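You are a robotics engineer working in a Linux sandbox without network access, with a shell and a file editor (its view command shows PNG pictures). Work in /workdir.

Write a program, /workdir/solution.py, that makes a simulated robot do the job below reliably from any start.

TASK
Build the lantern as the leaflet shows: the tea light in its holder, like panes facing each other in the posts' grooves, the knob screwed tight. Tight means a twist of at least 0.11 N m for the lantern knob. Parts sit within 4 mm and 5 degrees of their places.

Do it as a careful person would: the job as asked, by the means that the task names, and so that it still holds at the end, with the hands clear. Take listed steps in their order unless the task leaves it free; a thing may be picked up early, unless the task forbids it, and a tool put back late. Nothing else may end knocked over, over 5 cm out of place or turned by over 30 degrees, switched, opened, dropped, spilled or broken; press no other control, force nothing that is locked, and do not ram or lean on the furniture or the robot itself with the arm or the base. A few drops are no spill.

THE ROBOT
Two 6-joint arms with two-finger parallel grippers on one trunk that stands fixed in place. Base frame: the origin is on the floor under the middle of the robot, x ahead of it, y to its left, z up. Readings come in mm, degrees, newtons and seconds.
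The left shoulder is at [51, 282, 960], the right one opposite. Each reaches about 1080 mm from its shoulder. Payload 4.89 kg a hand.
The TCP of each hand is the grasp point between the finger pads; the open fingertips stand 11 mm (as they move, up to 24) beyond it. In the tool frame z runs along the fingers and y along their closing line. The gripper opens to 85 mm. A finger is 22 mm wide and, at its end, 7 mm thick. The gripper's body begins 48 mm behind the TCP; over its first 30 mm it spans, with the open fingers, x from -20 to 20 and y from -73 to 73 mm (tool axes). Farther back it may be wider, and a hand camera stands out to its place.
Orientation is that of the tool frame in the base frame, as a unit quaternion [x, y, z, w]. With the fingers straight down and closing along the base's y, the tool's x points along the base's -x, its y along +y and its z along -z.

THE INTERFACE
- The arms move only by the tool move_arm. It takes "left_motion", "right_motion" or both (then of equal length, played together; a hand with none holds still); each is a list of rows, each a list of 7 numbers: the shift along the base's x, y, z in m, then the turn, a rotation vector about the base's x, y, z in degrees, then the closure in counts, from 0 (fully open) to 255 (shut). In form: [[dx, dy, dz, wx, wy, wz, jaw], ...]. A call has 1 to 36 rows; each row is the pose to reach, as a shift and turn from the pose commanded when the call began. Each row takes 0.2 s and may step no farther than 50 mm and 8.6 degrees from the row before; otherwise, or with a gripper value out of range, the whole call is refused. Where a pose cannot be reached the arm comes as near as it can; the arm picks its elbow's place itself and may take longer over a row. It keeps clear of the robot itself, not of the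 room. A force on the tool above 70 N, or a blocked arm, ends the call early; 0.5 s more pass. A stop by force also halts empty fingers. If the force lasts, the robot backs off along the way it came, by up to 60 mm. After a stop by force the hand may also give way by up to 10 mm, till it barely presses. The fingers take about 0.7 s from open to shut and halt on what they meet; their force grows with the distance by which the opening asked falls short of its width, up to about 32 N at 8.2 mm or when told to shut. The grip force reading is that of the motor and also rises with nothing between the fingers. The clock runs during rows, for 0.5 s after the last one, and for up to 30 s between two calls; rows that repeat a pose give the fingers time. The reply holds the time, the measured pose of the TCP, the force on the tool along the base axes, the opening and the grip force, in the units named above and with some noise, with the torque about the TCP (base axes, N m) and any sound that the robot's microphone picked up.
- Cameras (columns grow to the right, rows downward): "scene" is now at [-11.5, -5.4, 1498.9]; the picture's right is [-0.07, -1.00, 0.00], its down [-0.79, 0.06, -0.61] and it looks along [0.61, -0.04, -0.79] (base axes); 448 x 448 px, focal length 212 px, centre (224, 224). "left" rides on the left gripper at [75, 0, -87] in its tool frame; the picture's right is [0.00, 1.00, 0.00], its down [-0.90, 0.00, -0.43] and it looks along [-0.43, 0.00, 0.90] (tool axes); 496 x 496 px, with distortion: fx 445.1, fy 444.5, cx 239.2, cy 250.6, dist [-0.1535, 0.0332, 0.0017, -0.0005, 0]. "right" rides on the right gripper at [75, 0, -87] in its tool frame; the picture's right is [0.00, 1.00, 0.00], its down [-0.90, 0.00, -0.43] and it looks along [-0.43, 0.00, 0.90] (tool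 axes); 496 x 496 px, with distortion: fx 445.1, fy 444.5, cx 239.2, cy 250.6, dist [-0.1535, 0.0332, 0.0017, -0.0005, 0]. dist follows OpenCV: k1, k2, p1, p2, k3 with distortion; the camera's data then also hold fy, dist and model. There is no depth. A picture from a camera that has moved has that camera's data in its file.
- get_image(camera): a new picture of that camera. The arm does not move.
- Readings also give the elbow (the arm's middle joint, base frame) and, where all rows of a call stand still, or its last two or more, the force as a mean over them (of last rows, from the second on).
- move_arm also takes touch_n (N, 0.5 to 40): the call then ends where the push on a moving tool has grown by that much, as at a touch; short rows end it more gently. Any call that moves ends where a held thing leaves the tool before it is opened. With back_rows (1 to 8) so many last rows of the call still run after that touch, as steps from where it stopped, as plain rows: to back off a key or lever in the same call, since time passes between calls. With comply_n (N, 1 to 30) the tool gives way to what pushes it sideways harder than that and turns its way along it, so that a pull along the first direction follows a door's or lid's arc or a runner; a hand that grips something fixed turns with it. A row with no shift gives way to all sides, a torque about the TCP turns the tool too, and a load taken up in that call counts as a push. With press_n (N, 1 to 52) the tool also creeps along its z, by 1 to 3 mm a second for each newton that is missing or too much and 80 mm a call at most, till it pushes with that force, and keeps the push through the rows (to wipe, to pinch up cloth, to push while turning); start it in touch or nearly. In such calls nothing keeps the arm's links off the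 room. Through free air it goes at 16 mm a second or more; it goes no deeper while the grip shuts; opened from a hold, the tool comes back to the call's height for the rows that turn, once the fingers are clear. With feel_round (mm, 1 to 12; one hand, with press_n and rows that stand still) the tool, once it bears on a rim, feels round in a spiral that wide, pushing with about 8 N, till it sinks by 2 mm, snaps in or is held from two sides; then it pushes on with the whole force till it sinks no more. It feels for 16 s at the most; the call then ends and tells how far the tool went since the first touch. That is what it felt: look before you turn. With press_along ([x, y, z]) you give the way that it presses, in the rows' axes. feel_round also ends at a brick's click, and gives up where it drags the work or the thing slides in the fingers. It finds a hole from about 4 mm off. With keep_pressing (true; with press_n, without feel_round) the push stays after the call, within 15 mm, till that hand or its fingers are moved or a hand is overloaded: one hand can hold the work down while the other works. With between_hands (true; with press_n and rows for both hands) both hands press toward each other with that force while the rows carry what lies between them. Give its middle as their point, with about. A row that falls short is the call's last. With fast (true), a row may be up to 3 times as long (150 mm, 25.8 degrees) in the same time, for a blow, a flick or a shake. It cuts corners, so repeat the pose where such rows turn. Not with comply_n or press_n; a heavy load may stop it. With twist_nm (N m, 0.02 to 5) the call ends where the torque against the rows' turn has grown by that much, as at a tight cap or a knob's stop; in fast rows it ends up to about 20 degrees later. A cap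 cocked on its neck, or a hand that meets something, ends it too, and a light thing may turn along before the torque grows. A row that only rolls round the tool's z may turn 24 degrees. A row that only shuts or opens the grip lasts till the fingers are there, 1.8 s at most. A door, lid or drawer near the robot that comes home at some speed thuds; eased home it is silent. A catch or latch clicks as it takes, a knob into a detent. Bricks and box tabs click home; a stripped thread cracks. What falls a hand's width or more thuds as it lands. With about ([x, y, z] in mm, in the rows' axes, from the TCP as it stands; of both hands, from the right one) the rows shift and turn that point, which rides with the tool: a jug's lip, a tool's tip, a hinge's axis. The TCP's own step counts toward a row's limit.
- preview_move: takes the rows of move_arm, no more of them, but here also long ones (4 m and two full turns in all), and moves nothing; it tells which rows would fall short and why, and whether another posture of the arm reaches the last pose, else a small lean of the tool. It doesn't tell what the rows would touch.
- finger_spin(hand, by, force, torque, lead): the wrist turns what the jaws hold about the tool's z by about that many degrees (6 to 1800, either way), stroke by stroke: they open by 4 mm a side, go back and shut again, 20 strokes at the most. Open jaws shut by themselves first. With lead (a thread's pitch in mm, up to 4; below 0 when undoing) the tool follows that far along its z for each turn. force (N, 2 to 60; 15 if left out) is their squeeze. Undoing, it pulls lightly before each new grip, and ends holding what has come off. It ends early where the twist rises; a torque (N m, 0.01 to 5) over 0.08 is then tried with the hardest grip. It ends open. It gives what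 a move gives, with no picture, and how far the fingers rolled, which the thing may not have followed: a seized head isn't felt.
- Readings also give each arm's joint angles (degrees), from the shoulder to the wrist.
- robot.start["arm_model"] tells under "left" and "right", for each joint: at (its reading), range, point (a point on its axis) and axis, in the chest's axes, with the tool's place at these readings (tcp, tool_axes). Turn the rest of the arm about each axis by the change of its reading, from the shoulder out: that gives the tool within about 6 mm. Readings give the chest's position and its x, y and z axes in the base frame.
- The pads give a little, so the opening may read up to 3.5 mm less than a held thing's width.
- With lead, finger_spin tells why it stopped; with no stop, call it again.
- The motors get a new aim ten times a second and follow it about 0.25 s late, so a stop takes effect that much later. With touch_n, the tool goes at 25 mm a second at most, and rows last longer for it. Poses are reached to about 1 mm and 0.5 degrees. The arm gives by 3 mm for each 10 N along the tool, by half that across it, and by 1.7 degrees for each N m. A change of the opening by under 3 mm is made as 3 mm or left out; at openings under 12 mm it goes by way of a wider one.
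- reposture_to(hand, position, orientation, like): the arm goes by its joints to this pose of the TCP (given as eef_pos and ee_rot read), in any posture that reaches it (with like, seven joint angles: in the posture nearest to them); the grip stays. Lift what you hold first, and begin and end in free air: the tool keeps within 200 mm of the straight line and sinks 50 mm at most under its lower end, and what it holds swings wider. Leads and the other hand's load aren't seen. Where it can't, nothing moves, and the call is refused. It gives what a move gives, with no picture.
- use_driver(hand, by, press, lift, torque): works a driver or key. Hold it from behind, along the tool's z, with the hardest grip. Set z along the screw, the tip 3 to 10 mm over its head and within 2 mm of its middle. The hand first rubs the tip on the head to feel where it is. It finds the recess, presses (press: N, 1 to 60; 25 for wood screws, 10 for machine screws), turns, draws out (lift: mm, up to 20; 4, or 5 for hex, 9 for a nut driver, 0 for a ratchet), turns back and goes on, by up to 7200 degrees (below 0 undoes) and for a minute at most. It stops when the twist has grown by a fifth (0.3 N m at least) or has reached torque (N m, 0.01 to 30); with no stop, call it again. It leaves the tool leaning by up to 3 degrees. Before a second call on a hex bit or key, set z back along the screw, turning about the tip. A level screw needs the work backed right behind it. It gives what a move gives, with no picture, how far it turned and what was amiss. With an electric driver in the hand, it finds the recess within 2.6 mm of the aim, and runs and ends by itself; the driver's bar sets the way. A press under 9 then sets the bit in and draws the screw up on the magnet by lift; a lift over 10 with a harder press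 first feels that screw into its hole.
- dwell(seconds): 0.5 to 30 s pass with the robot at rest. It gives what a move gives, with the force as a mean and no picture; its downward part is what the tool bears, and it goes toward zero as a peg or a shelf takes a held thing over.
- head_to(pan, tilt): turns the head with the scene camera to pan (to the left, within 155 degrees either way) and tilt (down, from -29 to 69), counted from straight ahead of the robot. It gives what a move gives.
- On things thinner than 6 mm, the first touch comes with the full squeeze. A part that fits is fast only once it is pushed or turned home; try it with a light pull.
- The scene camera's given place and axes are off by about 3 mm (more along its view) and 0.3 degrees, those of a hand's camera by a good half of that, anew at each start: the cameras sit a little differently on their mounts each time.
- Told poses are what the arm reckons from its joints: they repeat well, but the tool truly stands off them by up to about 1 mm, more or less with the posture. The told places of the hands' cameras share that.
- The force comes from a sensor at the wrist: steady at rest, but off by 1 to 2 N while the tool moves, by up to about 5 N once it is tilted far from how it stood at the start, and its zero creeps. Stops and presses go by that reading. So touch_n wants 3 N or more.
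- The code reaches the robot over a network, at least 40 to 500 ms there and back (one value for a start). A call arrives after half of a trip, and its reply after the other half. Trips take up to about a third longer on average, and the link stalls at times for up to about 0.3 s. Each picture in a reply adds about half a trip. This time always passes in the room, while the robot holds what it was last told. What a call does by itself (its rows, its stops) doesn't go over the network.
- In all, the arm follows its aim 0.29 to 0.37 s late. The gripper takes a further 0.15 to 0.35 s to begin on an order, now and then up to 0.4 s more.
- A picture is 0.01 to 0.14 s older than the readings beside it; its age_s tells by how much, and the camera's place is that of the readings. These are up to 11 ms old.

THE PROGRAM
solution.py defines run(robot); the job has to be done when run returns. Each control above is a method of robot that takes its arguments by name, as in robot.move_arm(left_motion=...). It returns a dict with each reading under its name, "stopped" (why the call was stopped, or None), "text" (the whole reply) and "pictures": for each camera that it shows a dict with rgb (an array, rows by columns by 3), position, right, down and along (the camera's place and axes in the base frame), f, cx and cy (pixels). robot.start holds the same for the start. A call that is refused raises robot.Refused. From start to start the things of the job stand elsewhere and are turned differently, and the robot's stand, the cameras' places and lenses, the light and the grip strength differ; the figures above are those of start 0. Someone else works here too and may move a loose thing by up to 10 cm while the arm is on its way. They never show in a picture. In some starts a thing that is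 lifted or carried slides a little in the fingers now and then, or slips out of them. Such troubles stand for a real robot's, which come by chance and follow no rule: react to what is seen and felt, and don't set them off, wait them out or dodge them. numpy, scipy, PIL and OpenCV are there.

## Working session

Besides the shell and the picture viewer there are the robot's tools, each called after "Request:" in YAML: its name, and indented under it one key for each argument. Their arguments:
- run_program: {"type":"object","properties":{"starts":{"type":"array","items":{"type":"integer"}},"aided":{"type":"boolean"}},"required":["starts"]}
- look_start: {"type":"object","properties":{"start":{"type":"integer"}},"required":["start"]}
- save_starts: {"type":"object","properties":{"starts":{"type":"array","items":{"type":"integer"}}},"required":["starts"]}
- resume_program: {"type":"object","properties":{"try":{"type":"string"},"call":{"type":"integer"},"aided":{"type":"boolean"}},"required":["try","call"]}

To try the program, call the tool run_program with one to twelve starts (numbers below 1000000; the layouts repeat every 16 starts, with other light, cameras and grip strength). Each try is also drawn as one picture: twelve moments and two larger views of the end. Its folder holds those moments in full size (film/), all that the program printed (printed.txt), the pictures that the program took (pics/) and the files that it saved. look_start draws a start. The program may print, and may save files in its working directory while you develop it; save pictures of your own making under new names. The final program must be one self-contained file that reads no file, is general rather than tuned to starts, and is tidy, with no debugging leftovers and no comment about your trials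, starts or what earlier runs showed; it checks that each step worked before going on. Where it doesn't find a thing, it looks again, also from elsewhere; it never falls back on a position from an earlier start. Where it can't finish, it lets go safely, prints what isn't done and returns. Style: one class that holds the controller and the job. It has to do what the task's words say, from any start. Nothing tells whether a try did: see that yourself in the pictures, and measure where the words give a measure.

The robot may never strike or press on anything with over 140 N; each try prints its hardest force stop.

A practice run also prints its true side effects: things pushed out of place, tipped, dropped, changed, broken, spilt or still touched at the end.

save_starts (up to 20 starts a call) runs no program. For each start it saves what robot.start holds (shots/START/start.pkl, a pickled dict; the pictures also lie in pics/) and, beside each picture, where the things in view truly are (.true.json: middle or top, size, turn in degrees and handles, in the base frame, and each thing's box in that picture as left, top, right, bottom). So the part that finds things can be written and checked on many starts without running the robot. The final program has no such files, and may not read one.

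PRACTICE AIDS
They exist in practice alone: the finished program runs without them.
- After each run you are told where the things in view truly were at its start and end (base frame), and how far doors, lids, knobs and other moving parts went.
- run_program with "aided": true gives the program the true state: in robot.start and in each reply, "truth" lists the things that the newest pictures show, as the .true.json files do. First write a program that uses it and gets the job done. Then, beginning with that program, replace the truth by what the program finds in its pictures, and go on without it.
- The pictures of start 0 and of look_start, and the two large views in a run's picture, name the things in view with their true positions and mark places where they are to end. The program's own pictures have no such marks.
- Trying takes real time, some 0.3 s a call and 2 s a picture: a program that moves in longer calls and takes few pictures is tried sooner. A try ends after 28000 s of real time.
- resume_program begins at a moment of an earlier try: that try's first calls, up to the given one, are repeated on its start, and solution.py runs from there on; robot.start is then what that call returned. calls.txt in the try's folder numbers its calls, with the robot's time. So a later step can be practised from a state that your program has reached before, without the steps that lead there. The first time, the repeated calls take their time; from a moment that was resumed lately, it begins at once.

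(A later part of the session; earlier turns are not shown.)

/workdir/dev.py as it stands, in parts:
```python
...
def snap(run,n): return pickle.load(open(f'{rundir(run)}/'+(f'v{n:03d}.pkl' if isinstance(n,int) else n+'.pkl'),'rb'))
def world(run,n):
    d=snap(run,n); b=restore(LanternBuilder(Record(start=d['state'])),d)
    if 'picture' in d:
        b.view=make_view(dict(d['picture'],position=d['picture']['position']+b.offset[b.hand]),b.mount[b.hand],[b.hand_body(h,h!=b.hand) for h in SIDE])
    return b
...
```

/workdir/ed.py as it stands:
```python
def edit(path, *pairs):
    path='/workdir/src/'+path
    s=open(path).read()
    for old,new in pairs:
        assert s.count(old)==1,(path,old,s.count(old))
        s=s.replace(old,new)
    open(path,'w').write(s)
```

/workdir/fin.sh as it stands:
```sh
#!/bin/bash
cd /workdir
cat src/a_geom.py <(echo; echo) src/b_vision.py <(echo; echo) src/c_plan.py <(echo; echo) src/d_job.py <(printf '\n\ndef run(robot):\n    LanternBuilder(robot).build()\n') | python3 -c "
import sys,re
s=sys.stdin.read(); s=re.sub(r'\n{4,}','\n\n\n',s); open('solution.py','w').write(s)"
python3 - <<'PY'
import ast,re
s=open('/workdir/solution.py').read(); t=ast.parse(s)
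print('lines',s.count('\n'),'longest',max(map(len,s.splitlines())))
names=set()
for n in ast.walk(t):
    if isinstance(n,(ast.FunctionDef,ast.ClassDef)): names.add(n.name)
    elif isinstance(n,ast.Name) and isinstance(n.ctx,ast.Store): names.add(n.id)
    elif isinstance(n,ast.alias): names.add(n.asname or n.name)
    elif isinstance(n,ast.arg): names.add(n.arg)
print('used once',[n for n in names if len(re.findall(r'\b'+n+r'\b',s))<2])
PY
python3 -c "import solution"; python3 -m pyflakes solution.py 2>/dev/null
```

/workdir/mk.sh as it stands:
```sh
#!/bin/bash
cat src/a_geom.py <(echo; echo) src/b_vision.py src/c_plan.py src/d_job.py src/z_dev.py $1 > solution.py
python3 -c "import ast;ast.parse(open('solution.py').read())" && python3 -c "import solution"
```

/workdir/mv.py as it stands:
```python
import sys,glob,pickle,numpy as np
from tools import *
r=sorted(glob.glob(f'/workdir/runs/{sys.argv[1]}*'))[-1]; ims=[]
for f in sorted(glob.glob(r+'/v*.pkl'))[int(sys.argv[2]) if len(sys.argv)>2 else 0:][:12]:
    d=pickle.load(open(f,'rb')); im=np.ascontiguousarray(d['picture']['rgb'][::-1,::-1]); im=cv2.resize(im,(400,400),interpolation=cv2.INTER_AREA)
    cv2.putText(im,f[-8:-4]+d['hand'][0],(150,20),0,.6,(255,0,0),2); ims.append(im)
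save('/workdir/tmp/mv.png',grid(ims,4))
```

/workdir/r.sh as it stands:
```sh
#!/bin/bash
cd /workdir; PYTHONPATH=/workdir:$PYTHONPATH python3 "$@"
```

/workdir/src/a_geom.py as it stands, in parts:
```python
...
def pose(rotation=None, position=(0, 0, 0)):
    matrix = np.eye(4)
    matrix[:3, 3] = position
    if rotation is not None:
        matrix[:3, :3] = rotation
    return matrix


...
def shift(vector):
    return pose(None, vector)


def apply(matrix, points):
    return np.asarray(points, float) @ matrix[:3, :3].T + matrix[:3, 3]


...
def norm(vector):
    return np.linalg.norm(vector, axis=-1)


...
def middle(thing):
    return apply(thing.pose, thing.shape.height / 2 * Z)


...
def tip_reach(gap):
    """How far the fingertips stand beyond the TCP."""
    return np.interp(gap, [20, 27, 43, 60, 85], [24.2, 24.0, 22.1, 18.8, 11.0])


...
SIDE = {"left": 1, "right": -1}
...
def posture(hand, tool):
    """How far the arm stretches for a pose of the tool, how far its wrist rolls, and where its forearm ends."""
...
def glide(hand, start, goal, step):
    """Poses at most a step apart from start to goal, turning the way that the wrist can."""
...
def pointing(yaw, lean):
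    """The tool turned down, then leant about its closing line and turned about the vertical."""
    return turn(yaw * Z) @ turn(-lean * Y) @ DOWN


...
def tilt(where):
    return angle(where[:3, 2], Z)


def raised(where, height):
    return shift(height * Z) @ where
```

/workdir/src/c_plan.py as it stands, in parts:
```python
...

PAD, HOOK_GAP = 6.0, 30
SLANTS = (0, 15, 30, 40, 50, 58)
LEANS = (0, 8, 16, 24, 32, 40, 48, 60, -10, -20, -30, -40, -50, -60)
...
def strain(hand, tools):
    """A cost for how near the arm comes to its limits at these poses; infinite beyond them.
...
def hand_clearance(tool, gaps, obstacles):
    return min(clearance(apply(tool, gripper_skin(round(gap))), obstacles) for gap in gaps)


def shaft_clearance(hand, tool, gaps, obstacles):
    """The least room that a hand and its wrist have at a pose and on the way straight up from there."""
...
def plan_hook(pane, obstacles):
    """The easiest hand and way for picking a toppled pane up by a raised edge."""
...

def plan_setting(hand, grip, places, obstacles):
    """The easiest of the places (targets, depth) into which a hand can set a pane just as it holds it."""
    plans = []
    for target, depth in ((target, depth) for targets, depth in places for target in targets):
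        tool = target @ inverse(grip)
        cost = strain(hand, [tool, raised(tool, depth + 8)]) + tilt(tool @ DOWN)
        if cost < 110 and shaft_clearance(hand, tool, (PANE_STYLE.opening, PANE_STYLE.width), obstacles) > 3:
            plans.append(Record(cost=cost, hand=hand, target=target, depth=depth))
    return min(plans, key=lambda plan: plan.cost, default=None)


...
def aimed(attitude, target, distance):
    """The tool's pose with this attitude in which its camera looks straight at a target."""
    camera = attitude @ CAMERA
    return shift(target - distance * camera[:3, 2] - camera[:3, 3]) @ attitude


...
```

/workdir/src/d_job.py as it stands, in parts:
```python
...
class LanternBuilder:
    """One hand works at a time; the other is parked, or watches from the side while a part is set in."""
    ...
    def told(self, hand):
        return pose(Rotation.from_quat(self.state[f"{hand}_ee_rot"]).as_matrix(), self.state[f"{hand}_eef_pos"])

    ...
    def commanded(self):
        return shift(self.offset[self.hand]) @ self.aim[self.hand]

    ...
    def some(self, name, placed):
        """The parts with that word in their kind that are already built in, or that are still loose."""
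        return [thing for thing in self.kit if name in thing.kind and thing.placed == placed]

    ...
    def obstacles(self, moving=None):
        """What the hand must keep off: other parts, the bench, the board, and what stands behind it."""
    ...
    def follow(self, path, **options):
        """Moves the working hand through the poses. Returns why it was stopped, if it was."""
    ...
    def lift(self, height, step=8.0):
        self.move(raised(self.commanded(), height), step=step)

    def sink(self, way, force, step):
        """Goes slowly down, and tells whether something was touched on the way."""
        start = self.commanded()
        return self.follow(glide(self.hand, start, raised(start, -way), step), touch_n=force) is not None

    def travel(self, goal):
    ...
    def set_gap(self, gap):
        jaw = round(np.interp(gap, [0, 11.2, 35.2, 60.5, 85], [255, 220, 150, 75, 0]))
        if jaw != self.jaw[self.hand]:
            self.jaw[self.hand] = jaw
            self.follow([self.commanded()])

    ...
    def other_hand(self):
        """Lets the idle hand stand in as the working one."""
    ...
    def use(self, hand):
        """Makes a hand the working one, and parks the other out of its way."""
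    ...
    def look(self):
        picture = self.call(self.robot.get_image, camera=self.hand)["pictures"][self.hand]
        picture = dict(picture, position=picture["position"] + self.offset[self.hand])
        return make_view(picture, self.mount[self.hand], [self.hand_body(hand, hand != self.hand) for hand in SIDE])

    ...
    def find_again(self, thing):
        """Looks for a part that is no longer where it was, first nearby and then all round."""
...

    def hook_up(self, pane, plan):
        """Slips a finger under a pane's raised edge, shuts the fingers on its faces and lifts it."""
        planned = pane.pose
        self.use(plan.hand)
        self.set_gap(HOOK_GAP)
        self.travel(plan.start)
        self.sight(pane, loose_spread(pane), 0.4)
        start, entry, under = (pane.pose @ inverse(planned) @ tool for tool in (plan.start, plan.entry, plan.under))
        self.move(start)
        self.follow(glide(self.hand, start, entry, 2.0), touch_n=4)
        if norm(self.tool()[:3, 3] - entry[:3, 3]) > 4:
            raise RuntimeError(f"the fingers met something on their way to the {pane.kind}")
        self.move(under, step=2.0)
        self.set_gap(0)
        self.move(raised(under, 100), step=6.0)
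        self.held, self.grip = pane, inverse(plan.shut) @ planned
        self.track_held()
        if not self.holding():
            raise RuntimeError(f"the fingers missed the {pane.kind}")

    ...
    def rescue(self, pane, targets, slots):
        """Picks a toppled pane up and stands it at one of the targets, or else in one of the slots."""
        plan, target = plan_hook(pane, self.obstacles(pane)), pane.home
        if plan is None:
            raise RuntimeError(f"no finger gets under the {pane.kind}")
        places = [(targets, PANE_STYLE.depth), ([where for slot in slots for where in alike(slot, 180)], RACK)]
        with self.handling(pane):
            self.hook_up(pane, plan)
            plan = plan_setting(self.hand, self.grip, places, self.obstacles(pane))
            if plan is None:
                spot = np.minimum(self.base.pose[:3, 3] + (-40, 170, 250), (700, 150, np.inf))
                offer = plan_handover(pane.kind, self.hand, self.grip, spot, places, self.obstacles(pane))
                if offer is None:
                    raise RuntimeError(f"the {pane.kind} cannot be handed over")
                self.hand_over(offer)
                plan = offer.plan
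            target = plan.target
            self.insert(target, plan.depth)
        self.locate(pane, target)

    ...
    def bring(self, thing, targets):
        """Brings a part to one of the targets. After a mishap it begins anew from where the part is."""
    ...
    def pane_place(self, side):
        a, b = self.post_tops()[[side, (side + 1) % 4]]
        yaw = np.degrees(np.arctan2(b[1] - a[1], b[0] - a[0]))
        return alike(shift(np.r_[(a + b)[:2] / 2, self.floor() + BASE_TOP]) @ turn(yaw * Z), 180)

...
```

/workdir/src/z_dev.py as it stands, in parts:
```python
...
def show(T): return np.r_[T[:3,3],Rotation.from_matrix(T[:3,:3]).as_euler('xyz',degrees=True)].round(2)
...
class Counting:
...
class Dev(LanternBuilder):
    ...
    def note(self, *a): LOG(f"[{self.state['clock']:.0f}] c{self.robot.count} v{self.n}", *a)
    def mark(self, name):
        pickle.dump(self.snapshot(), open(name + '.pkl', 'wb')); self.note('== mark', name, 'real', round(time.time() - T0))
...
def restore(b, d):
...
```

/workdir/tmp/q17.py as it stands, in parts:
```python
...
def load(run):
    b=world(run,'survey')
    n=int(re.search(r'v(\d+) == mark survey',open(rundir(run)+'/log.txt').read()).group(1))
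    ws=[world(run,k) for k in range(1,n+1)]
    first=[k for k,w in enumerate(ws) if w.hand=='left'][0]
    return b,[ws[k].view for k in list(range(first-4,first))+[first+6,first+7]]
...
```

```bash
cd /workdir && python3 - <<'EOF'
from ed import edit
edit('c_plan.py',
 ("PAD, HOOK_GAP = 6.0, 30\n", "PAD, HOOK_GAP, DRAG = 6.0, 30, 20.0\n"),
 ('''def plan_setting(''','''def plan_drag(pane, obstacles):
    """The easiest hand and poses for drawing a leaning pane up its slope with the fingertips."""
    uphill = -np.sign(pane.pose[2, 1]) * pane.pose[:3, 1] * (1, 1, 0)
    if not 0.1 < norm(uphill) < 0.6:
        return None
    way, plans = DRAG * uphill / norm(uphill), []
    for hand, yaw, lean in itertools.product(SIDE, range(0, 360, 30), (0, 15, 30)):
        tool = shift(middle(pane) - way + 20 * Z) @ pointing(yaw, lean) @ shift(-tip_reach(0) * Z)
        ends = [raised(tool, -15), shift(way - 15 * Z) @ tool]
        cost = lean + strain(hand, ends + [raised(tool, 30)])
        if cost < 110 and all(shaft_clearance(hand, end, [0], obstacles) > 2 for end in ends):
            plans.append(Record(cost=cost, hand=hand, tool=tool, way=way))
    return min(plans, key=lambda plan: plan.cost, default=None)


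def plan_setting('''),
)
edit('d_job.py',
 ('''    def hook_up(self, pane, plan):''','''    def drag_up(self, pane):
        """Draws a leaning pane up its slope, which makes more room under its raised edge."""
        plan = plan_drag(pane, self.obstacles(pane))
        if plan is None:
            raise RuntimeError(f"no finger gets under the {pane.kind}")
        self.use(plan.hand)
        self.set_gap(0)
        self.travel(plan.tool)
        if self.sink(35, 3, step=2.0):
            start = self.commanded()
            self.follow(glide(self.hand, start, shift(plan.way) @ start, 1.5), press_n=5, press_along=[0, 0, -1])
            self.aim[self.hand] = self.told(self.hand)
        self.lift(50)
        self.find_again(pane)

    def hook_up(self, pane, plan):'''),
 ('''        if plan is None:
            raise RuntimeError(f"no finger gets under the {pane.kind}")
        places =''','''        if plan is None:
            return self.drag_up(pane)
        places ='''),
)
EOF
cat > e21.py <<'EOF'
def resumed(robot):
    """The state of the recorded try whose readings match those handed over."""
    import glob, json
    best = None
    for run, n in json.load(open('/workdir/tmp/resume.json')):
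        d = pickle.load(open(f'/workdir/runs/{run}/v{n:03d}.pkl', 'rb'))
        miss = sum(norm(np.array(d['state'][h + '_eef_pos']) - robot.start[h + '_eef_pos']) for h in SIDE)
        if best is None or miss < best[0]: best = miss, run, d
    _, run, d = best
    b = restore(Dev(Counting(robot)), d); b.n = 300
    pane = max((t for t in b.kit if 'pane' in t.kind and not t.placed), key=lambda t: t.pose[2, 3])
    return b, pane
def run(robot):
    b, pane = resumed(robot)
    b.find_again(pane)
    free = [k for k in range(4) if all(norm(t.pose[:2, 3] - b.pane_place(k)[0][:2, 3]) > 10 for t in b.some('pane', True))]
    try: b.bring(pane, b.pane_place(free[0])); print('DONE')
    except RuntimeError as e: print('FAILED', e)
    b.use(b.hand); b.mark('end')
EOF
cat >> src/z_dev.py <<'EOF'
def _drag_up(self, pane):
    self.mark(f'drag{self.robot.count:03d}'); self.note('DRAG', show(pane.pose)); LanternBuilder.drag_up(self, pane)
Dev.drag_up = _drag_up
EOF
cat > tmp/q65.py <<'EOF'
from dev import *
for run,n,w in (('045_start181',150,[648.66,55.61,782.5,89.86,-19.42,-179.85]),('045_start185',186,[678.81,177.55,782.4,90.94,-14.25,-0.65]),('045_start182',139,[766.74,273.27,774.25,94.89,-12.41,16.47]),('045_start182',125,[793.86,165.17,786.2,93.68,12.67,-163.68])):
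    b=world(run,n); print(run,snap(run,n)['count'])
    pane=max((t for t in b.kit if 'pane' in t.kind and not t.placed),key=lambda t:t.pose[2,3]+tilt(t.pose))
    pane.pose=pose(Rotation.from_euler('xyz',w[3:],degrees=True).as_matrix(),w[:3])
    t0=time.time(); h=plan_hook(pane,b.obstacles(pane)); p=plan_drag(pane,b.obstacles(pane)); print(h and (h.hand,h.cost),p and (p.hand,p.cost,show(p.tool),p.way),time.time()-t0)
EOF
./r.sh tmp/q65.py; echo '[["045_start181",150],["045_start185",186]]' > tmp/resume.json; ./mk.sh e21.py
```

```text
045_start181 444
None ('right', np.float64(0.07149659306864482), array([ 668.56,  108.02,  826.82, -180.  ,    0.  , -150.  ]), array([-20.  ,   0.09,  -0.  ])) 5.836763381958008
045_start185 567
None ('right', np.float64(0.09103660180546964), array([ 658.46,  123.95,  825.77, -180.  ,    0.  , -150.  ]), array([19.97,  1.1 , -0.  ])) 5.830677509307861
045_start182 410
None ('left', np.float64(0.19989319226787367), array([766.77, 211.02, 814.08, 180.  ,   0.  , 180.  ]), array([15.72, 12.36, -0.  ])) 3.4006567001342773
045_start182 368
('left', np.float64(89.57399999378475)) ('left', np.float64(0.189505960651336), array([759.85, 215.67, 827.11, 180.  ,   0.  , 180.  ]), array([20.  , -0.01, -0.  ])) 3.6809229850769043
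```

Request:
resume_program:
  try: "045_start181"
  call: 444

```text
start 181: the program ran to its end; ended at 1040 s after 45 calls; force stops 0; side effects: none; picture: runs/046_start181/film.png
truly, at the start (base frame, mm): tea light holder middle [615.0, -235.0, 776.0], turned -90.0 degrees; battery tea light middle [565.0, 7.0, 790.0], turned -55.0 degrees; lantern post middle [605.0, 55.0, 836.0], turned 0.0 degrees; lantern post middle [605.0, 110.0, 836.0], turned -90.0 degrees; lantern post middle [605.0, 165.0, 836.0], turned 180.0 degrees; lantern post middle [605.0, 220.0, 836.0], turned -90.0 degrees; berry pane middle [716.0, 235.0, 821.0], turned -90.0 degrees; blue flower pane middle [716.0, 100.0, 821.0], turned -90.0 degrees; berry pane middle [776.0, 100.0, 821.0], turned -90.0 degrees; blue flower pane middle [776.0, 235.0, 821.0], turned -90.0 degrees; lantern top frame middle [607.0, -355.0, 777.0], turned -90.0 degrees; lantern roof middle [775.0, -355.0, 803.0], turned -90.0 degrees; lantern knob middle [861.0, -236.0, 774.0], turned 108.0 degrees; lantern base middle [680.0, -100.0, 783.0], turned -90.0 degrees; lantern work board middle [685.0, -100.0, 775.0], turned -90.0 degrees; paint cup middle [970.0, 300.0, 790.0], turned -90.0 degrees
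truly, at the end (base frame, mm): tea light holder middle [680.0, -100.0, 800.0], turned -90.0 degrees; battery tea light middle [680.0, -100.0, 817.0], turned -56.0 degrees; lantern post middle [630.0, -150.0, 842.0], turned -1.0 degrees; lantern post middle [730.0, -50.0, 842.0], turned -180.0 degrees; lantern post middle [730.0, -150.0, 842.0], turned 89.0 degrees; lantern post middle [630.0, -50.0, 842.0], turned -90.0 degrees; berry pane middle [681.0, -50.0, 845.0], turned 180.0 degrees; blue flower pane middle [731.0, -101.0, 845.0], turned -90.0 degrees; berry pane middle [681.0, -150.0, 845.0], turned -180.0 degrees; blue flower pane middle [630.0, -99.0, 845.0], turned 90.0 degrees; lantern top frame middle [607.0, -355.0, 777.0], turned -90.0 degrees; lantern roof middle [775.0, -355.0, 803.0], turned -90.0 degrees; lantern knob middle [861.0, -236.0, 774.0], turned 108.0 degrees; lantern base middle [680.0, -100.0, 783.0], turned -90.0 degrees; lantern work board middle [685.0, -100.0, 775.0], turned -90.0 degrees; lantern leaflet middle [1010.0, 32.0, 893.0], turned -84.0 degrees
truly, parts that move: drying box door turns from 0 (shut) to 110 (open) degrees: 0 at the start, 0 to 0 on the way, 0 at the end
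DONE
```

```bash
cd /workdir; grep -v "== mark" runs/046_start181/log.txt | cut -c1-170; sed -n 440,470p runs/046_start181/calls.txt | cut -c1-220
```

```text
[912] c448 v302 FOUND blue pane [ 648.34   55.68  782.79   89.88  -19.42 -179.87] moved [   2.56  122.23 -154.46]
[912] c448 v302 DRAG [ 648.34   55.68  782.79   89.88  -19.42 -179.87]
[961] c460 v304 FOUND blue pane [646.25  54.71 784.75  90.17 -19.67 179.71] moved [-2.09 -0.97  1.96]
[961] c460 v304 HOOK blue pane left 82 dir [-0.22 -0.77 -0.6 ] at [ 0.  -0.  98.7] slant -40
[986] c464 v305 sight blue pane 0.93 [   0.13   -0.05    0.12   -0.25    0.38 -359.63]
[1000] c469 v305 hooked gap 3.1 [-0.2, 3.2, -6.0]
[1010] c474 v307 grip 0.71 [-2.86 -1.47  0.84  2.01 -3.93 -0.42] off [-0.05  0.17 -0.02] at [-10.57   5.94 144.77   2.17   4.09   0.32]
[1014] c477 v309 grip 0.79 [-0.52 -0.2  -0.42  0.56  0.31  0.1 ] off [ 0.2  0.  -0.1] at [ -0.6    0.61 129.36   0.62   0.05  -0.22]
[1030] c482 v309 tap from [  0.04   0.4  121.34] to [0.14 0.35 0.83] [-0.2, -0.3, 2.2]
[1030] c484 v311 grip 0.94 [ 0.07  0.45 -0.14  0.49 -0.25  0.31] off [ 0.14 -0.1  -0.14] at [-0.15  0.32  0.89  0.65  0.12 -0.52]
[1035] c488 v313 placed blue pane 0.97 [ 0.98 -0.95 -0.06 -0.08 -0.08 -0.04]
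440 902.6 s move_arm
441 904.5 s move_arm
442 904.7 s get_image
443 907.0 s move_arm
444 907.2 s get_image
445 909.5 s move_arm
446 909.7 s get_image
447 912.0 s move_arm
448 912.2 s get_image
449 935.0 s move_arm
450 936.9 s move_arm
451 942.2 s move_arm
452 943.3 s move_arm
453 946.8 s move_arm
454 950.5 s move_arm
455 952.7 s move_arm
456 956.5 s move_arm
457 958.6 s move_arm
458 958.8 s get_image
459 961.1 s move_arm
460 961.3 s get_image
461 980.1 s move_arm
462 981.8 s move_arm
463 986.1 s move_arm
464 986.3 s get_image
465 987.6 s move_arm
466 992.7 s move_arm
467 994.2 s move_arm
468 996.1 s move_arm
469 1000.4 s move_arm
470 1005.9 s move_arm
```

```bash
cd /workdir && cat > e23.py <<'EOF'
def resumed(robot):
    import glob, json
    best = None
    for run, n in json.load(open('/workdir/tmp/resume.json')):
        d = pickle.load(open(f'/workdir/runs/{run}/v{n:03d}.pkl', 'rb'))
        miss = sum(norm(np.array(d['state'][h + '_eef_pos']) - robot.start[h + '_eef_pos']) for h in SIDE)
        if best is None or miss < best[0]: best = miss, run, d
    _, run, d = best
    b = restore(Dev(Counting(robot)), d); b.n = 300
    pane = max((t for t in b.kit if 'pane' in t.kind and not t.placed), key=lambda t: t.pose[2, 3])
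    return b, pane
def run(robot):
    b, pane = resumed(robot)
    pane.pose = pose(Rotation.from_euler('xyz', [89.88, -19.42, -179.87], degrees=True).as_matrix(), [648.34, 55.68, 782.79])
    plan = plan_drag(pane, b.obstacles(pane))
    b.use(plan.hand); b.set_gap(0); b.travel(plan.tool)
    def rep(t): b.note(t, b.state[b.hand + '_eef_pos'], b.state[b.hand + '_ft_force'], b.state['stopped'])
    rep('above')
    with b.other_hand():
        b.travel(aimed(pointing(-80, 35), middle(pane), 330)); b.look()
    print(b.sink(35, 3, step=2.0)); rep('touch')
    with b.other_hand(): b.look()
    for k in range(3):
        start = b.commanded()
        b.follow(glide(b.hand, start, shift(plan.way / 2) @ start, 1.5), press_n=5, press_along=[0, 0, -1]); rep('drag')
        print(b.state['text'][:300])
        b.aim[b.hand] = b.told(b.hand)
        with b.other_hand(): b.look()
    b.lift(50)
    with b.other_hand(): b.look()
EOF
./mk.sh e23.py
```

```text
(no output)
```

Request:
resume_program:
  try: "045_start181"
  call: 444

```text
start 181: the program ran to its end; ended at 942 s after 16 calls; force stops 0; side effects: none; picture: runs/047_start181/film.png
truly, at the start (base frame, mm): tea light holder middle [615.0, -235.0, 776.0], turned -90.0 degrees; battery tea light middle [565.0, 7.0, 790.0], turned -55.0 degrees; lantern post middle [605.0, 55.0, 836.0], turned 0.0 degrees; lantern post middle [605.0, 110.0, 836.0], turned -90.0 degrees; lantern post middle [605.0, 165.0, 836.0], turned 180.0 degrees; lantern post middle [605.0, 220.0, 836.0], turned -90.0 degrees; berry pane middle [716.0, 235.0, 821.0], turned -90.0 degrees; blue flower pane middle [716.0, 100.0, 821.0], turned -90.0 degrees; berry pane middle [776.0, 100.0, 821.0], turned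 -90.0 degrees; blue flower pane middle [776.0, 235.0, 821.0], turned -90.0 degrees; lantern top frame middle [607.0, -355.0, 777.0], turned -90.0 degrees; lantern roof middle [775.0, -355.0, 803.0], turned -90.0 degrees; lantern knob middle [861.0, -236.0, 774.0], turned 108.0 degrees; lantern base middle [680.0, -100.0, 783.0], turned -90.0 degrees; lantern work board middle [685.0, -100.0, 775.0], turned -90.0 degrees; paint cup middle [970.0, 300.0, 790.0], turned -90.0 degrees
truly, at the end (base frame, mm): battery tea light middle [680.0, -100.0, 817.0], turned -56.0 degrees; lantern post middle [630.0, -150.0, 842.0], turned 0.0 degrees; lantern post middle [730.0, -50.0, 842.0], turned -179.0 degrees; lantern post middle [730.0, -150.0, 842.0], turned 89.0 degrees; lantern post middle [630.0, -50.0, 842.0], turned -91.0 degrees; berry pane middle [679.0, -51.0, 845.0], turned 180.0 degrees; blue flower pane middle [731.0, -101.0, 845.0], turned -90.0 degrees; berry pane middle [681.0, -150.0, 845.0], turned -180.0 degrees; blue flower pane middle [618.0, 108.0, 792.0], turned 180.0 degrees; lantern top frame middle [607.0, -355.0, 777.0], turned -90.0 degrees; lantern roof middle [775.0, -355.0, 803.0], turned -90.0 degrees; lantern knob middle [861.0, -236.0, 774.0], turned 108.0 degrees; lantern work board middle [685.0, -100.0, 775.0], turned -90.0 degrees; lantern base middle [680.0, -100.0, 783.0], turned -90.0 degrees; lantern leaflet middle [1010.0, 32.0, 893.0], turned -84.0 degrees; paint cup middle [970.0, 300.0, 790.0], turned -90.0 degrees
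True
clock: 933.4
left_eef_pos: [617.4, 280.3, 917.4]
left_ee_rot: [0.614, 0.728, -0.196, 0.233]
left_ft_force: [0.0, 2.0, -3.2]
left_ft_torque: [-0.52, -0.01, -0.01]
left_finger_gap: 85.3
left_gripper_force: 0.1
left_joint angles: [-14.4, 15.5, 0.0, 114.0, 126.3, 54.6, -95.7]
left_elbow: [172.0, 442.1, 
clock: 936.0
left_eef_pos: [617.4, 280.3, 917.4]
left_ee_rot: [0.614, 0.728, -0.196, 0.233]
left_ft_force: [0.2, 2.2, -3.1]
left_ft_torque: [-0.54, 0.0, -0.01]
left_finger_gap: 85.3
left_gripper_force: 0.1
left_joint angles: [-14.4, 15.5, 0.0, 114.0, 126.3, 54.6, -95.7]
left_elbow: [172.0, 442.1, 13
clock: 938.6
left_eef_pos: [617.5, 280.3, 917.3]
left_ee_rot: [0.614, 0.728, -0.196, 0.233]
left_ft_force: [0.0, 1.8, -3.2]
left_ft_torque: [-0.51, -0.02, 0.01]
left_finger_gap: 85.3
left_gripper_force: 0.0
left_joint angles: [-14.4, 15.5, 0.0, 114.0, 126.3, 54.6, -95.7]
left_elbow: [172.0, 442.1, 1
```

```bash
cd /workdir && cat runs/047_start181/log.txt | cut -c1-200; ./r.sh mv.py 047_start181
```

```text
[922] c448 v300 above [668.3, 108.7, 827.6] [0.1, 0.9, 0.8] None
[931] c451 v301 touch [668.4, 108.7, 806.5] [0.4, 0.9, 1.6] stopped in row 14 (right hand): the force on the tool changed by as much as was asked; the commanded pose now lies on the row's line, as far
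[933] c453 v302 drag [659.6, 108.9, 808.0] [3.5, 1.1, 5.9] None
[936] c455 v303 drag [650.3, 108.9, 810.1] [5.6, 0.5, 7.4] None
[939] c457 v304 drag [641.2, 109.0, 813.8] [7.5, 0.0, 7.6] None
```

View /workdir/tmp/mv.png

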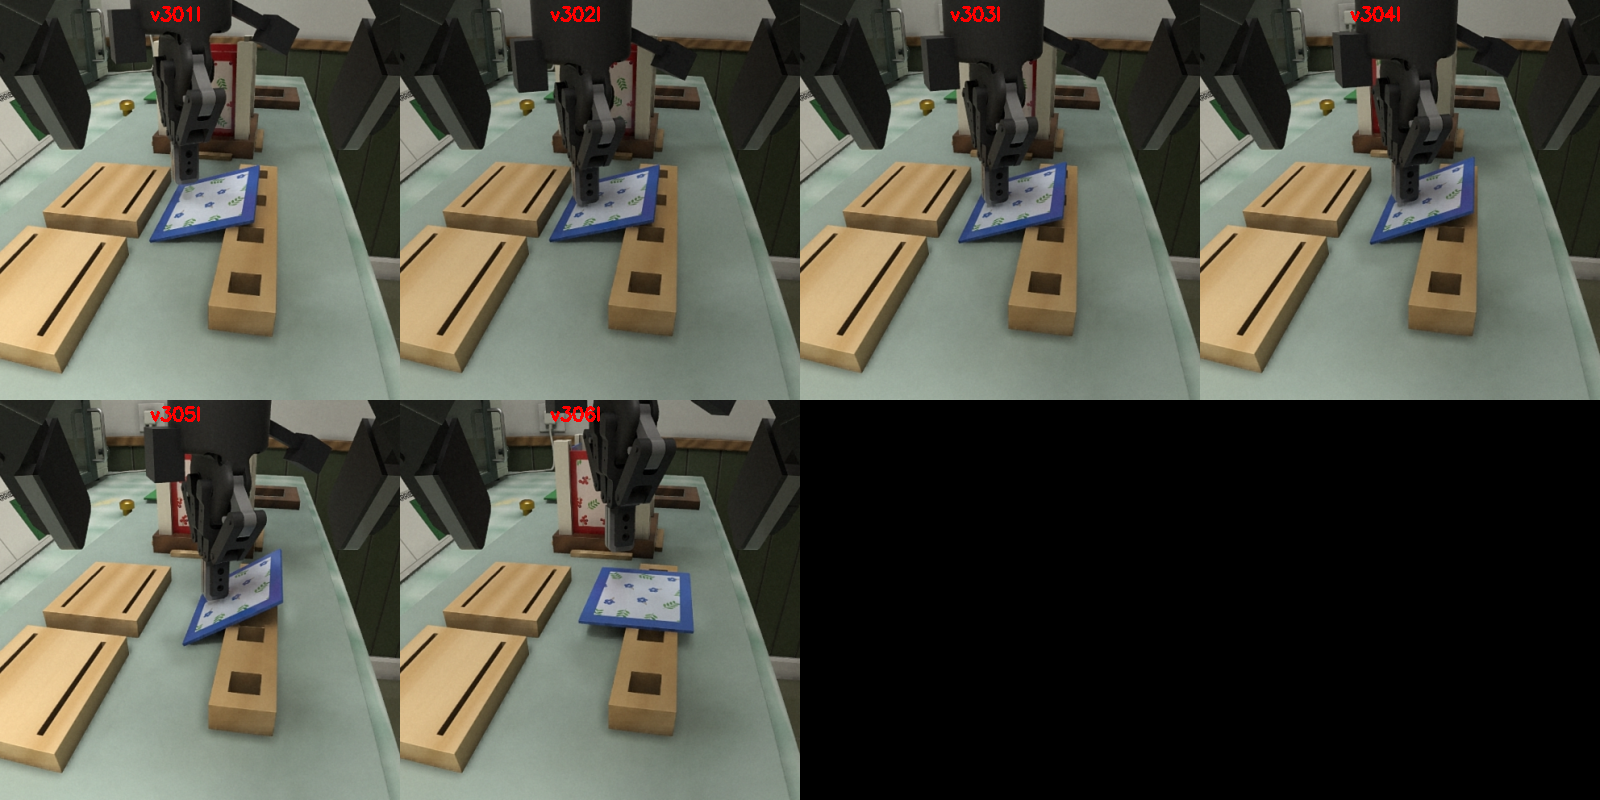

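```bash
cd /workdir && python3 - <<'EOF'
from ed import edit
edit('c_plan.py',
 ("PAD, HOOK_GAP, DRAG = 6.0, 30, 20.0\n", "PAD, HOOK_GAP, DRAG = 6.0, 30, 36.0\n"),
 ("shift(middle(pane) - way + 20 * Z)", "shift(middle(pane) - way / 2 + 20 * Z)"),
 ("ends = [raised(tool, -15), shift(way - 15 * Z) @ tool]", "ends = [raised(tool, -15), shift(way) @ tool]"),
 ("drawing a leaning pane up its slope with the fingertips.", "drawing a leaning pane up its slope with the fingertips."),
)
edit('d_job.py',
 ('"""Draws a leaning pane up its slope, which makes more room under its raised edge."""', '"""Draws a leaning pane up onto what it leans on, so that an edge stands clear."""'),
)
EOF
./r.sh tmp/q65.py; ./mk.sh e21.py
```

```text
045_start181 444
None ('right', np.float64(0.09558547469128782), array([ 666.57,  108.02,  826.82, -180.  ,    0.  , -150.  ]), array([-36.  ,   0.17,  -0.  ])) 5.3751606941223145
045_start185 567
None ('right', np.float64(0.0886782021508074), array([ 660.45,  124.06,  825.77, -180.  ,    0.  , -150.  ]), array([35.95,  1.99, -0.  ])) 5.16314959526062
045_start182 410
None ('left', np.float64(0.19622708433810843), array([768.34, 212.25, 814.08, 180.  ,   0.  , 180.  ]), array([28.3 , 22.25, -0.  ])) 2.84934139251709
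045_start182 368
('left', np.float64(89.57399999378475)) ('left', np.float64(0.18898152481366567), array([761.85, 215.67, 827.11, 180.  ,   0.  , 180.  ]), array([36.  , -0.01, -0.  ])) 3.12906813621521
```

Request:
resume_program:
  try: "045_start181"
  call: 444

```text
start 181: the program ran to its end; ended at 1134 s after 81 calls; force stops 0; side effects: none; picture: runs/048_start181/film.png
truly, at the start (base frame, mm): tea light holder middle [615.0, -235.0, 776.0], turned -90.0 degrees; battery tea light middle [565.0, 7.0, 790.0], turned -55.0 degrees; lantern post middle [605.0, 55.0, 836.0], turned 0.0 degrees; lantern post middle [605.0, 110.0, 836.0], turned -90.0 degrees; lantern post middle [605.0, 165.0, 836.0], turned 180.0 degrees; lantern post middle [605.0, 220.0, 836.0], turned -90.0 degrees; berry pane middle [716.0, 235.0, 821.0], turned -90.0 degrees; blue flower pane middle [716.0, 100.0, 821.0], turned -90.0 degrees; berry pane middle [776.0, 100.0, 821.0], turned -90.0 degrees; blue flower pane middle [776.0, 235.0, 821.0], turned -90.0 degrees; lantern top frame middle [607.0, -355.0, 777.0], turned -90.0 degrees; lantern roof middle [775.0, -355.0, 803.0], turned -90.0 degrees; lantern knob middle [861.0, -236.0, 774.0], turned 108.0 degrees; lantern base middle [680.0, -100.0, 783.0], turned -90.0 degrees; lantern work board middle [685.0, -100.0, 775.0], turned -90.0 degrees; paint cup middle [970.0, 300.0, 790.0], turned -90.0 degrees
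truly, at the end (base frame, mm): tea light holder middle [680.0, -100.0, 800.0], turned -90.0 degrees; battery tea light middle [680.0, -100.0, 817.0], turned -56.0 degrees; lantern post middle [630.0, -150.0, 842.0], turned 0.0 degrees; lantern post middle [730.0, -50.0, 842.0], turned -179.0 degrees; lantern post middle [730.0, -150.0, 842.0], turned 89.0 degrees; lantern post middle [630.0, -50.0, 842.0], turned -91.0 degrees; berry pane middle [679.0, -51.0, 845.0], turned 180.0 degrees; blue flower pane middle [731.0, -101.0, 845.0], turned -90.0 degrees; berry pane middle [681.0, -150.0, 845.0], turned -180.0 degrees; blue flower pane middle [629.0, -99.0, 845.0], turned -90.0 degrees; lantern top frame middle [607.0, -355.0, 777.0], turned -90.0 degrees; lantern roof middle [775.0, -355.0, 803.0], turned -90.0 degrees; lantern base middle [680.0, -100.0, 783.0], turned -90.0 degrees; lantern work board middle [685.0, -100.0, 775.0], turned -90.0 degrees; lantern leaflet middle [1010.0, 32.0, 893.0], turned -84.0 degrees
Starting on the blue pane again: the fingers met something on their way to the blue pane.
DONE
```

```bash
cd /workdir; grep -v "== mark" runs/048_start181/log.txt | cut -c1-170; ./r.sh mv.py 048_start181
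```

```text
[912] c448 v302 FOUND blue pane [ 648.74   55.73  782.67   89.86  -19.53 -179.84] moved [   2.96  122.28 -154.59]
[912] c448 v302 DRAG [ 648.74   55.73  782.67   89.86  -19.53 -179.84]
[966] c461 v304 FOUND blue pane [612.38  54.76 791.61  89.94  -0.31 179.8 ] moved [-36.36  -0.96   8.94]
[966] c461 v304 HOOK blue pane right 30 dir [ 0.64 -0.   -0.77] at [29.2 -0.  52.5] slant -50
[990] c465 v305 sight blue pane 0.93 [-0.28  0.71  0.14 -0.06  0.5  -0.03]
[997] c467 v305 hooked gap 29.9 [-0.3, -0.8, -0.7]
[997] c467 v305 MISHAP RuntimeError: the fingers met something on their way to the blue pane 29.9 [569.3, 107.7, 801.1]
[1012] c475 v307 FOUND blue pane [ 619.42   55.09  791.68   90.17   -0.25 -179.61] moved [ 7.32 -0.38 -0.07]
[1012] c475 v307 placed blue pane 0.46 [-179.86  157.06   23.02   90.17   -0.25   90.5 ]
[1012] c475 v307 HOOK blue pane left 39 dir [-0.65 -0.01 -0.76] at [-29.2  -0.   52.5] slant -50
[1038] c480 v308 sight blue pane 0.91 [ 0.06  0.2   0.24 -0.09  0.23  0.27]
[1053] c485 v308 hooked gap 2.9 [1.4, 0.7, -1.8]
[1053] c485 v308 OFFER 7 [ 663.9   109.81 1045.25 -180.    -60.   -120.  ] 117.0
[1067] c490 v310 grip 0.92 [ 1.22 -1.21  1.05 -0.03  1.14  0.1 ] off [0.13 0.06 0.06] at [-144.45  121.59  205.62    0.54   28.92  150.23]
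[1074] c493 v311 sight blue pane 1.0 [-1.12 -0.84 -0.08  0.12 -0.21 -0.19]
[1076] c495 v312 sight blue pane 1.0 [ 0.08  0.65  0.2  -0.04  0.32  0.11]
[1082] c498 v313 sight blue pane 0.99 [-0.06  0.05 -0.04 -0.06 -0.1   0.06]
[1088] c501 v313 handed right 2.9 [0.4, -0.5, 1.6]
[1102] c507 v315 grip 0.95 [-0.1  -0.55 -0.47  0.04 -0.48  0.06] off [ 0.74 -0.32 -0.24] at [  0.88   0.87 140.44  -0.04  -0.09  -0.01]
[1104] c510 v317 grip 0.94 [ 0.27 -0.21  0.48  0.06  0.28  0.12] off [0.32 0.05 0.01] at [  2.24  -0.6  123.74   0.03  -0.85  -0.13]
[1124] c518 v317 tap from [  0.1    0.16 120.74] to [-0.    0.2   0.45] [-0.3, 1.0, 1.2]
[1124] c520 v319 grip 0.96 [-0.11  0.09  0.07 -0.06  0.11 -0.15] off [-0.14  0.11 -0.05] at [-0.26 -0.33  0.32 -0.03 -0.63  0.02]
[1129] c524 v321 placed blue pane 0.92 [-0.44 -0.28 -0.17  0.11 -0.36 -0.13]
```

View /workdir/tmp/mv.png

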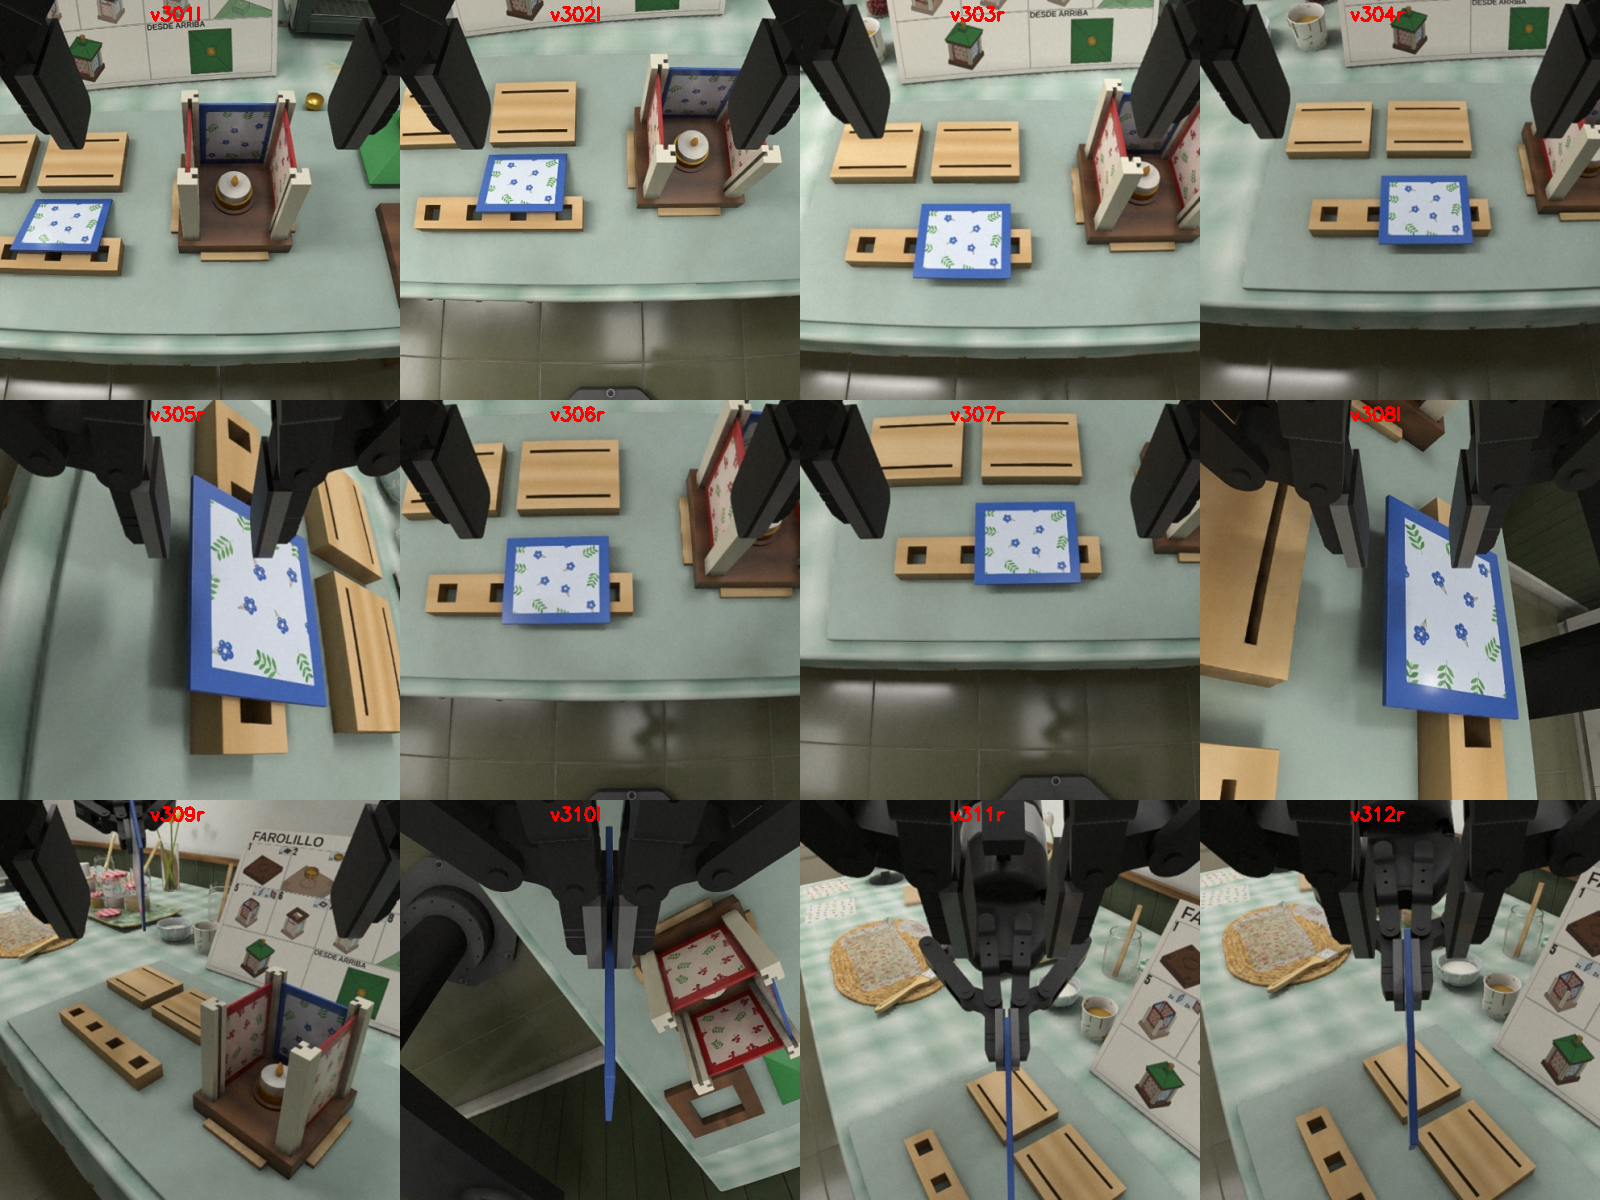

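```bash
cd /workdir && cat > tmp/q66.py <<'EOF'
from dev import *
b=world('048_start181','hook461'); pane=[t for t in b.kit if 'pane' in t.kind and not t.placed][0]
p=plan_hook(pane,b.obstacles(pane)); print(show(p.start),show(p.entry),show(p.under), b.offset)
for n in ('start','entry','under'): print(n,hand_clearance(getattr(p,n),[30],b.obstacles(pane)),hand_clearance(getattr(p,n),[30],[pane]),posture(p.hand,getattr(p,n)))
m=world('048_start181','mishap467'); print(show(m.tool()),show(m.commanded()),m.state['stopped'],m.state['right_joint angles'])
for f in b.obstacles(pane):
    c=hand_clearance(m.tool(),[30],[f])
    if c<15: print(getattr(f,'kind','fix'),c,apply(f.pose,f.solids[0].corners).min(0),apply(f.pose,f.solids[0].corners).max(0))
print(hand_clearance(m.tool(),[30],[pane]))
EOF
./r.sh tmp/q66.py; grep -B3 "met something" runs/045_start1*/log.txt | cut -c1-200
```

```text
[ 543.18  107.46  838.58 -140.31    0.06  -90.21] [ 570.    107.4   806.26 -140.31    0.06  -90.21] [ 575.63  107.38  805.74 -140.31    0.06  -90.21] {'left': array([ 0.62,  1.03, -0.7 ]), 'right': array([-0.55, -0.23,  0.12])}
start 20.0 20.0 namespace(stretch=np.float64(520.8144887082339), roll=np.float64(-51.56992852405844), end=array([328.13,  45.93, 974.73]), ahead=array([0.7 , 0.72, 0.  ]))
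entry 5.042531531610621 3.569886635743046 namespace(stretch=np.float64(536.4875354437746), roll=np.float64(-53.27435649472294), end=array([353.57,  48.23, 941.25]), ahead=array([0.72, 0.69, 0.  ]))
under 4.518663473858965 -0.09561300745872359 namespace(stretch=np.float64(539.86746420665), roll=np.float64(-53.61763903242874), end=array([358.93,  48.69, 940.5 ]), ahead=array([0.73, 0.69, 0.  ]))
[ 568.75  107.47  801.22 -139.98   -0.11  -90.64] [ 569.62  108.11  806.09 -139.81    0.12  -90.23] None [44.1, 46.3, 0.0, 97.9, 174.9, 116.9, -52.9]
fix 3.593805577001717 [585.66  33.91 768.65] [627.99 131.45 789.15]
fix 3.593805577001717 [585.4   89.22 768.65] [627.89 186.32 789.15]
fix -0.02181793279203248 [   80.86 -1000.09   668.65] [1280.86  799.91  768.65]
-0.5282323849189652
runs/045_start176/log.txt-[863] c437 v150 HOOK blue pane right 92 dir [ 0.24  0.53 -0.81] at [38.7 -0.  52.5] slant -58
runs/045_start176/log.txt-[891] c442 v151 sight blue pane 0.88 [ 0.6   0.64 -0.52 -0.65  0.25  0.21]
runs/045_start176/log.txt-[898] c444 v151 hooked gap 29.7 [2.9, -0.7, -2.1]
runs/045_start176/log.txt:[898] c444 v151 MISHAP RuntimeError: the fingers met something on their way to the blue pane 29.7 [731.1, 107.0, 814.2]
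--
runs/045_start182/log.txt-[844] c368 v125 HOOK red pane right 88 dir [ 0.    0.62 -0.79] at [12.   0.   6.3] slant -50
runs/045_start182/log.txt-[867] c373 v126 sight red pane 0.81 [ 0.26  1.62 -0.56 -0.8   0.64 -0.86]
runs/045_start182/log.txt-[875] c375 v126 hooked gap 30.0 [-0.1, -0.4, -0.6]
runs/045_start182/log.txt:[875] c375 v126 MISHAP RuntimeError: the fingers met something on their way to the red pane 30.0 [780.8, 160.3, 817.8]
--
runs/045_start182/log.txt-[932] c395 v134 sight red pane 0.72 [ 0.32  2.81 -2.05 -2.36  0.5  -0.9 ]
runs/045_start182/log.txt-   !! 397 stopped in row 12 (right hand): the arm was blocked (forearm on something outside); the commanded pose is now the measured one []
runs/045_start182/log.txt-[938] c397 v134 hooked gap 30.0 [-0.1, -0.6, -1.1]
runs/045_start182/log.txt:[938] c397 v134 MISHAP RuntimeError: the fingers met something on their way to the red pane 30.0 [783.0, 139.7, 830.8]
```

```bash
cd /workdir && ./fin.sh && cp solution.py tmp/final_v3.py && rm -rf tmp/src_v12 && cp -r src tmp/src_v12
```

```text
lines 1772 longest 120
used once ['run', '__init__']
```

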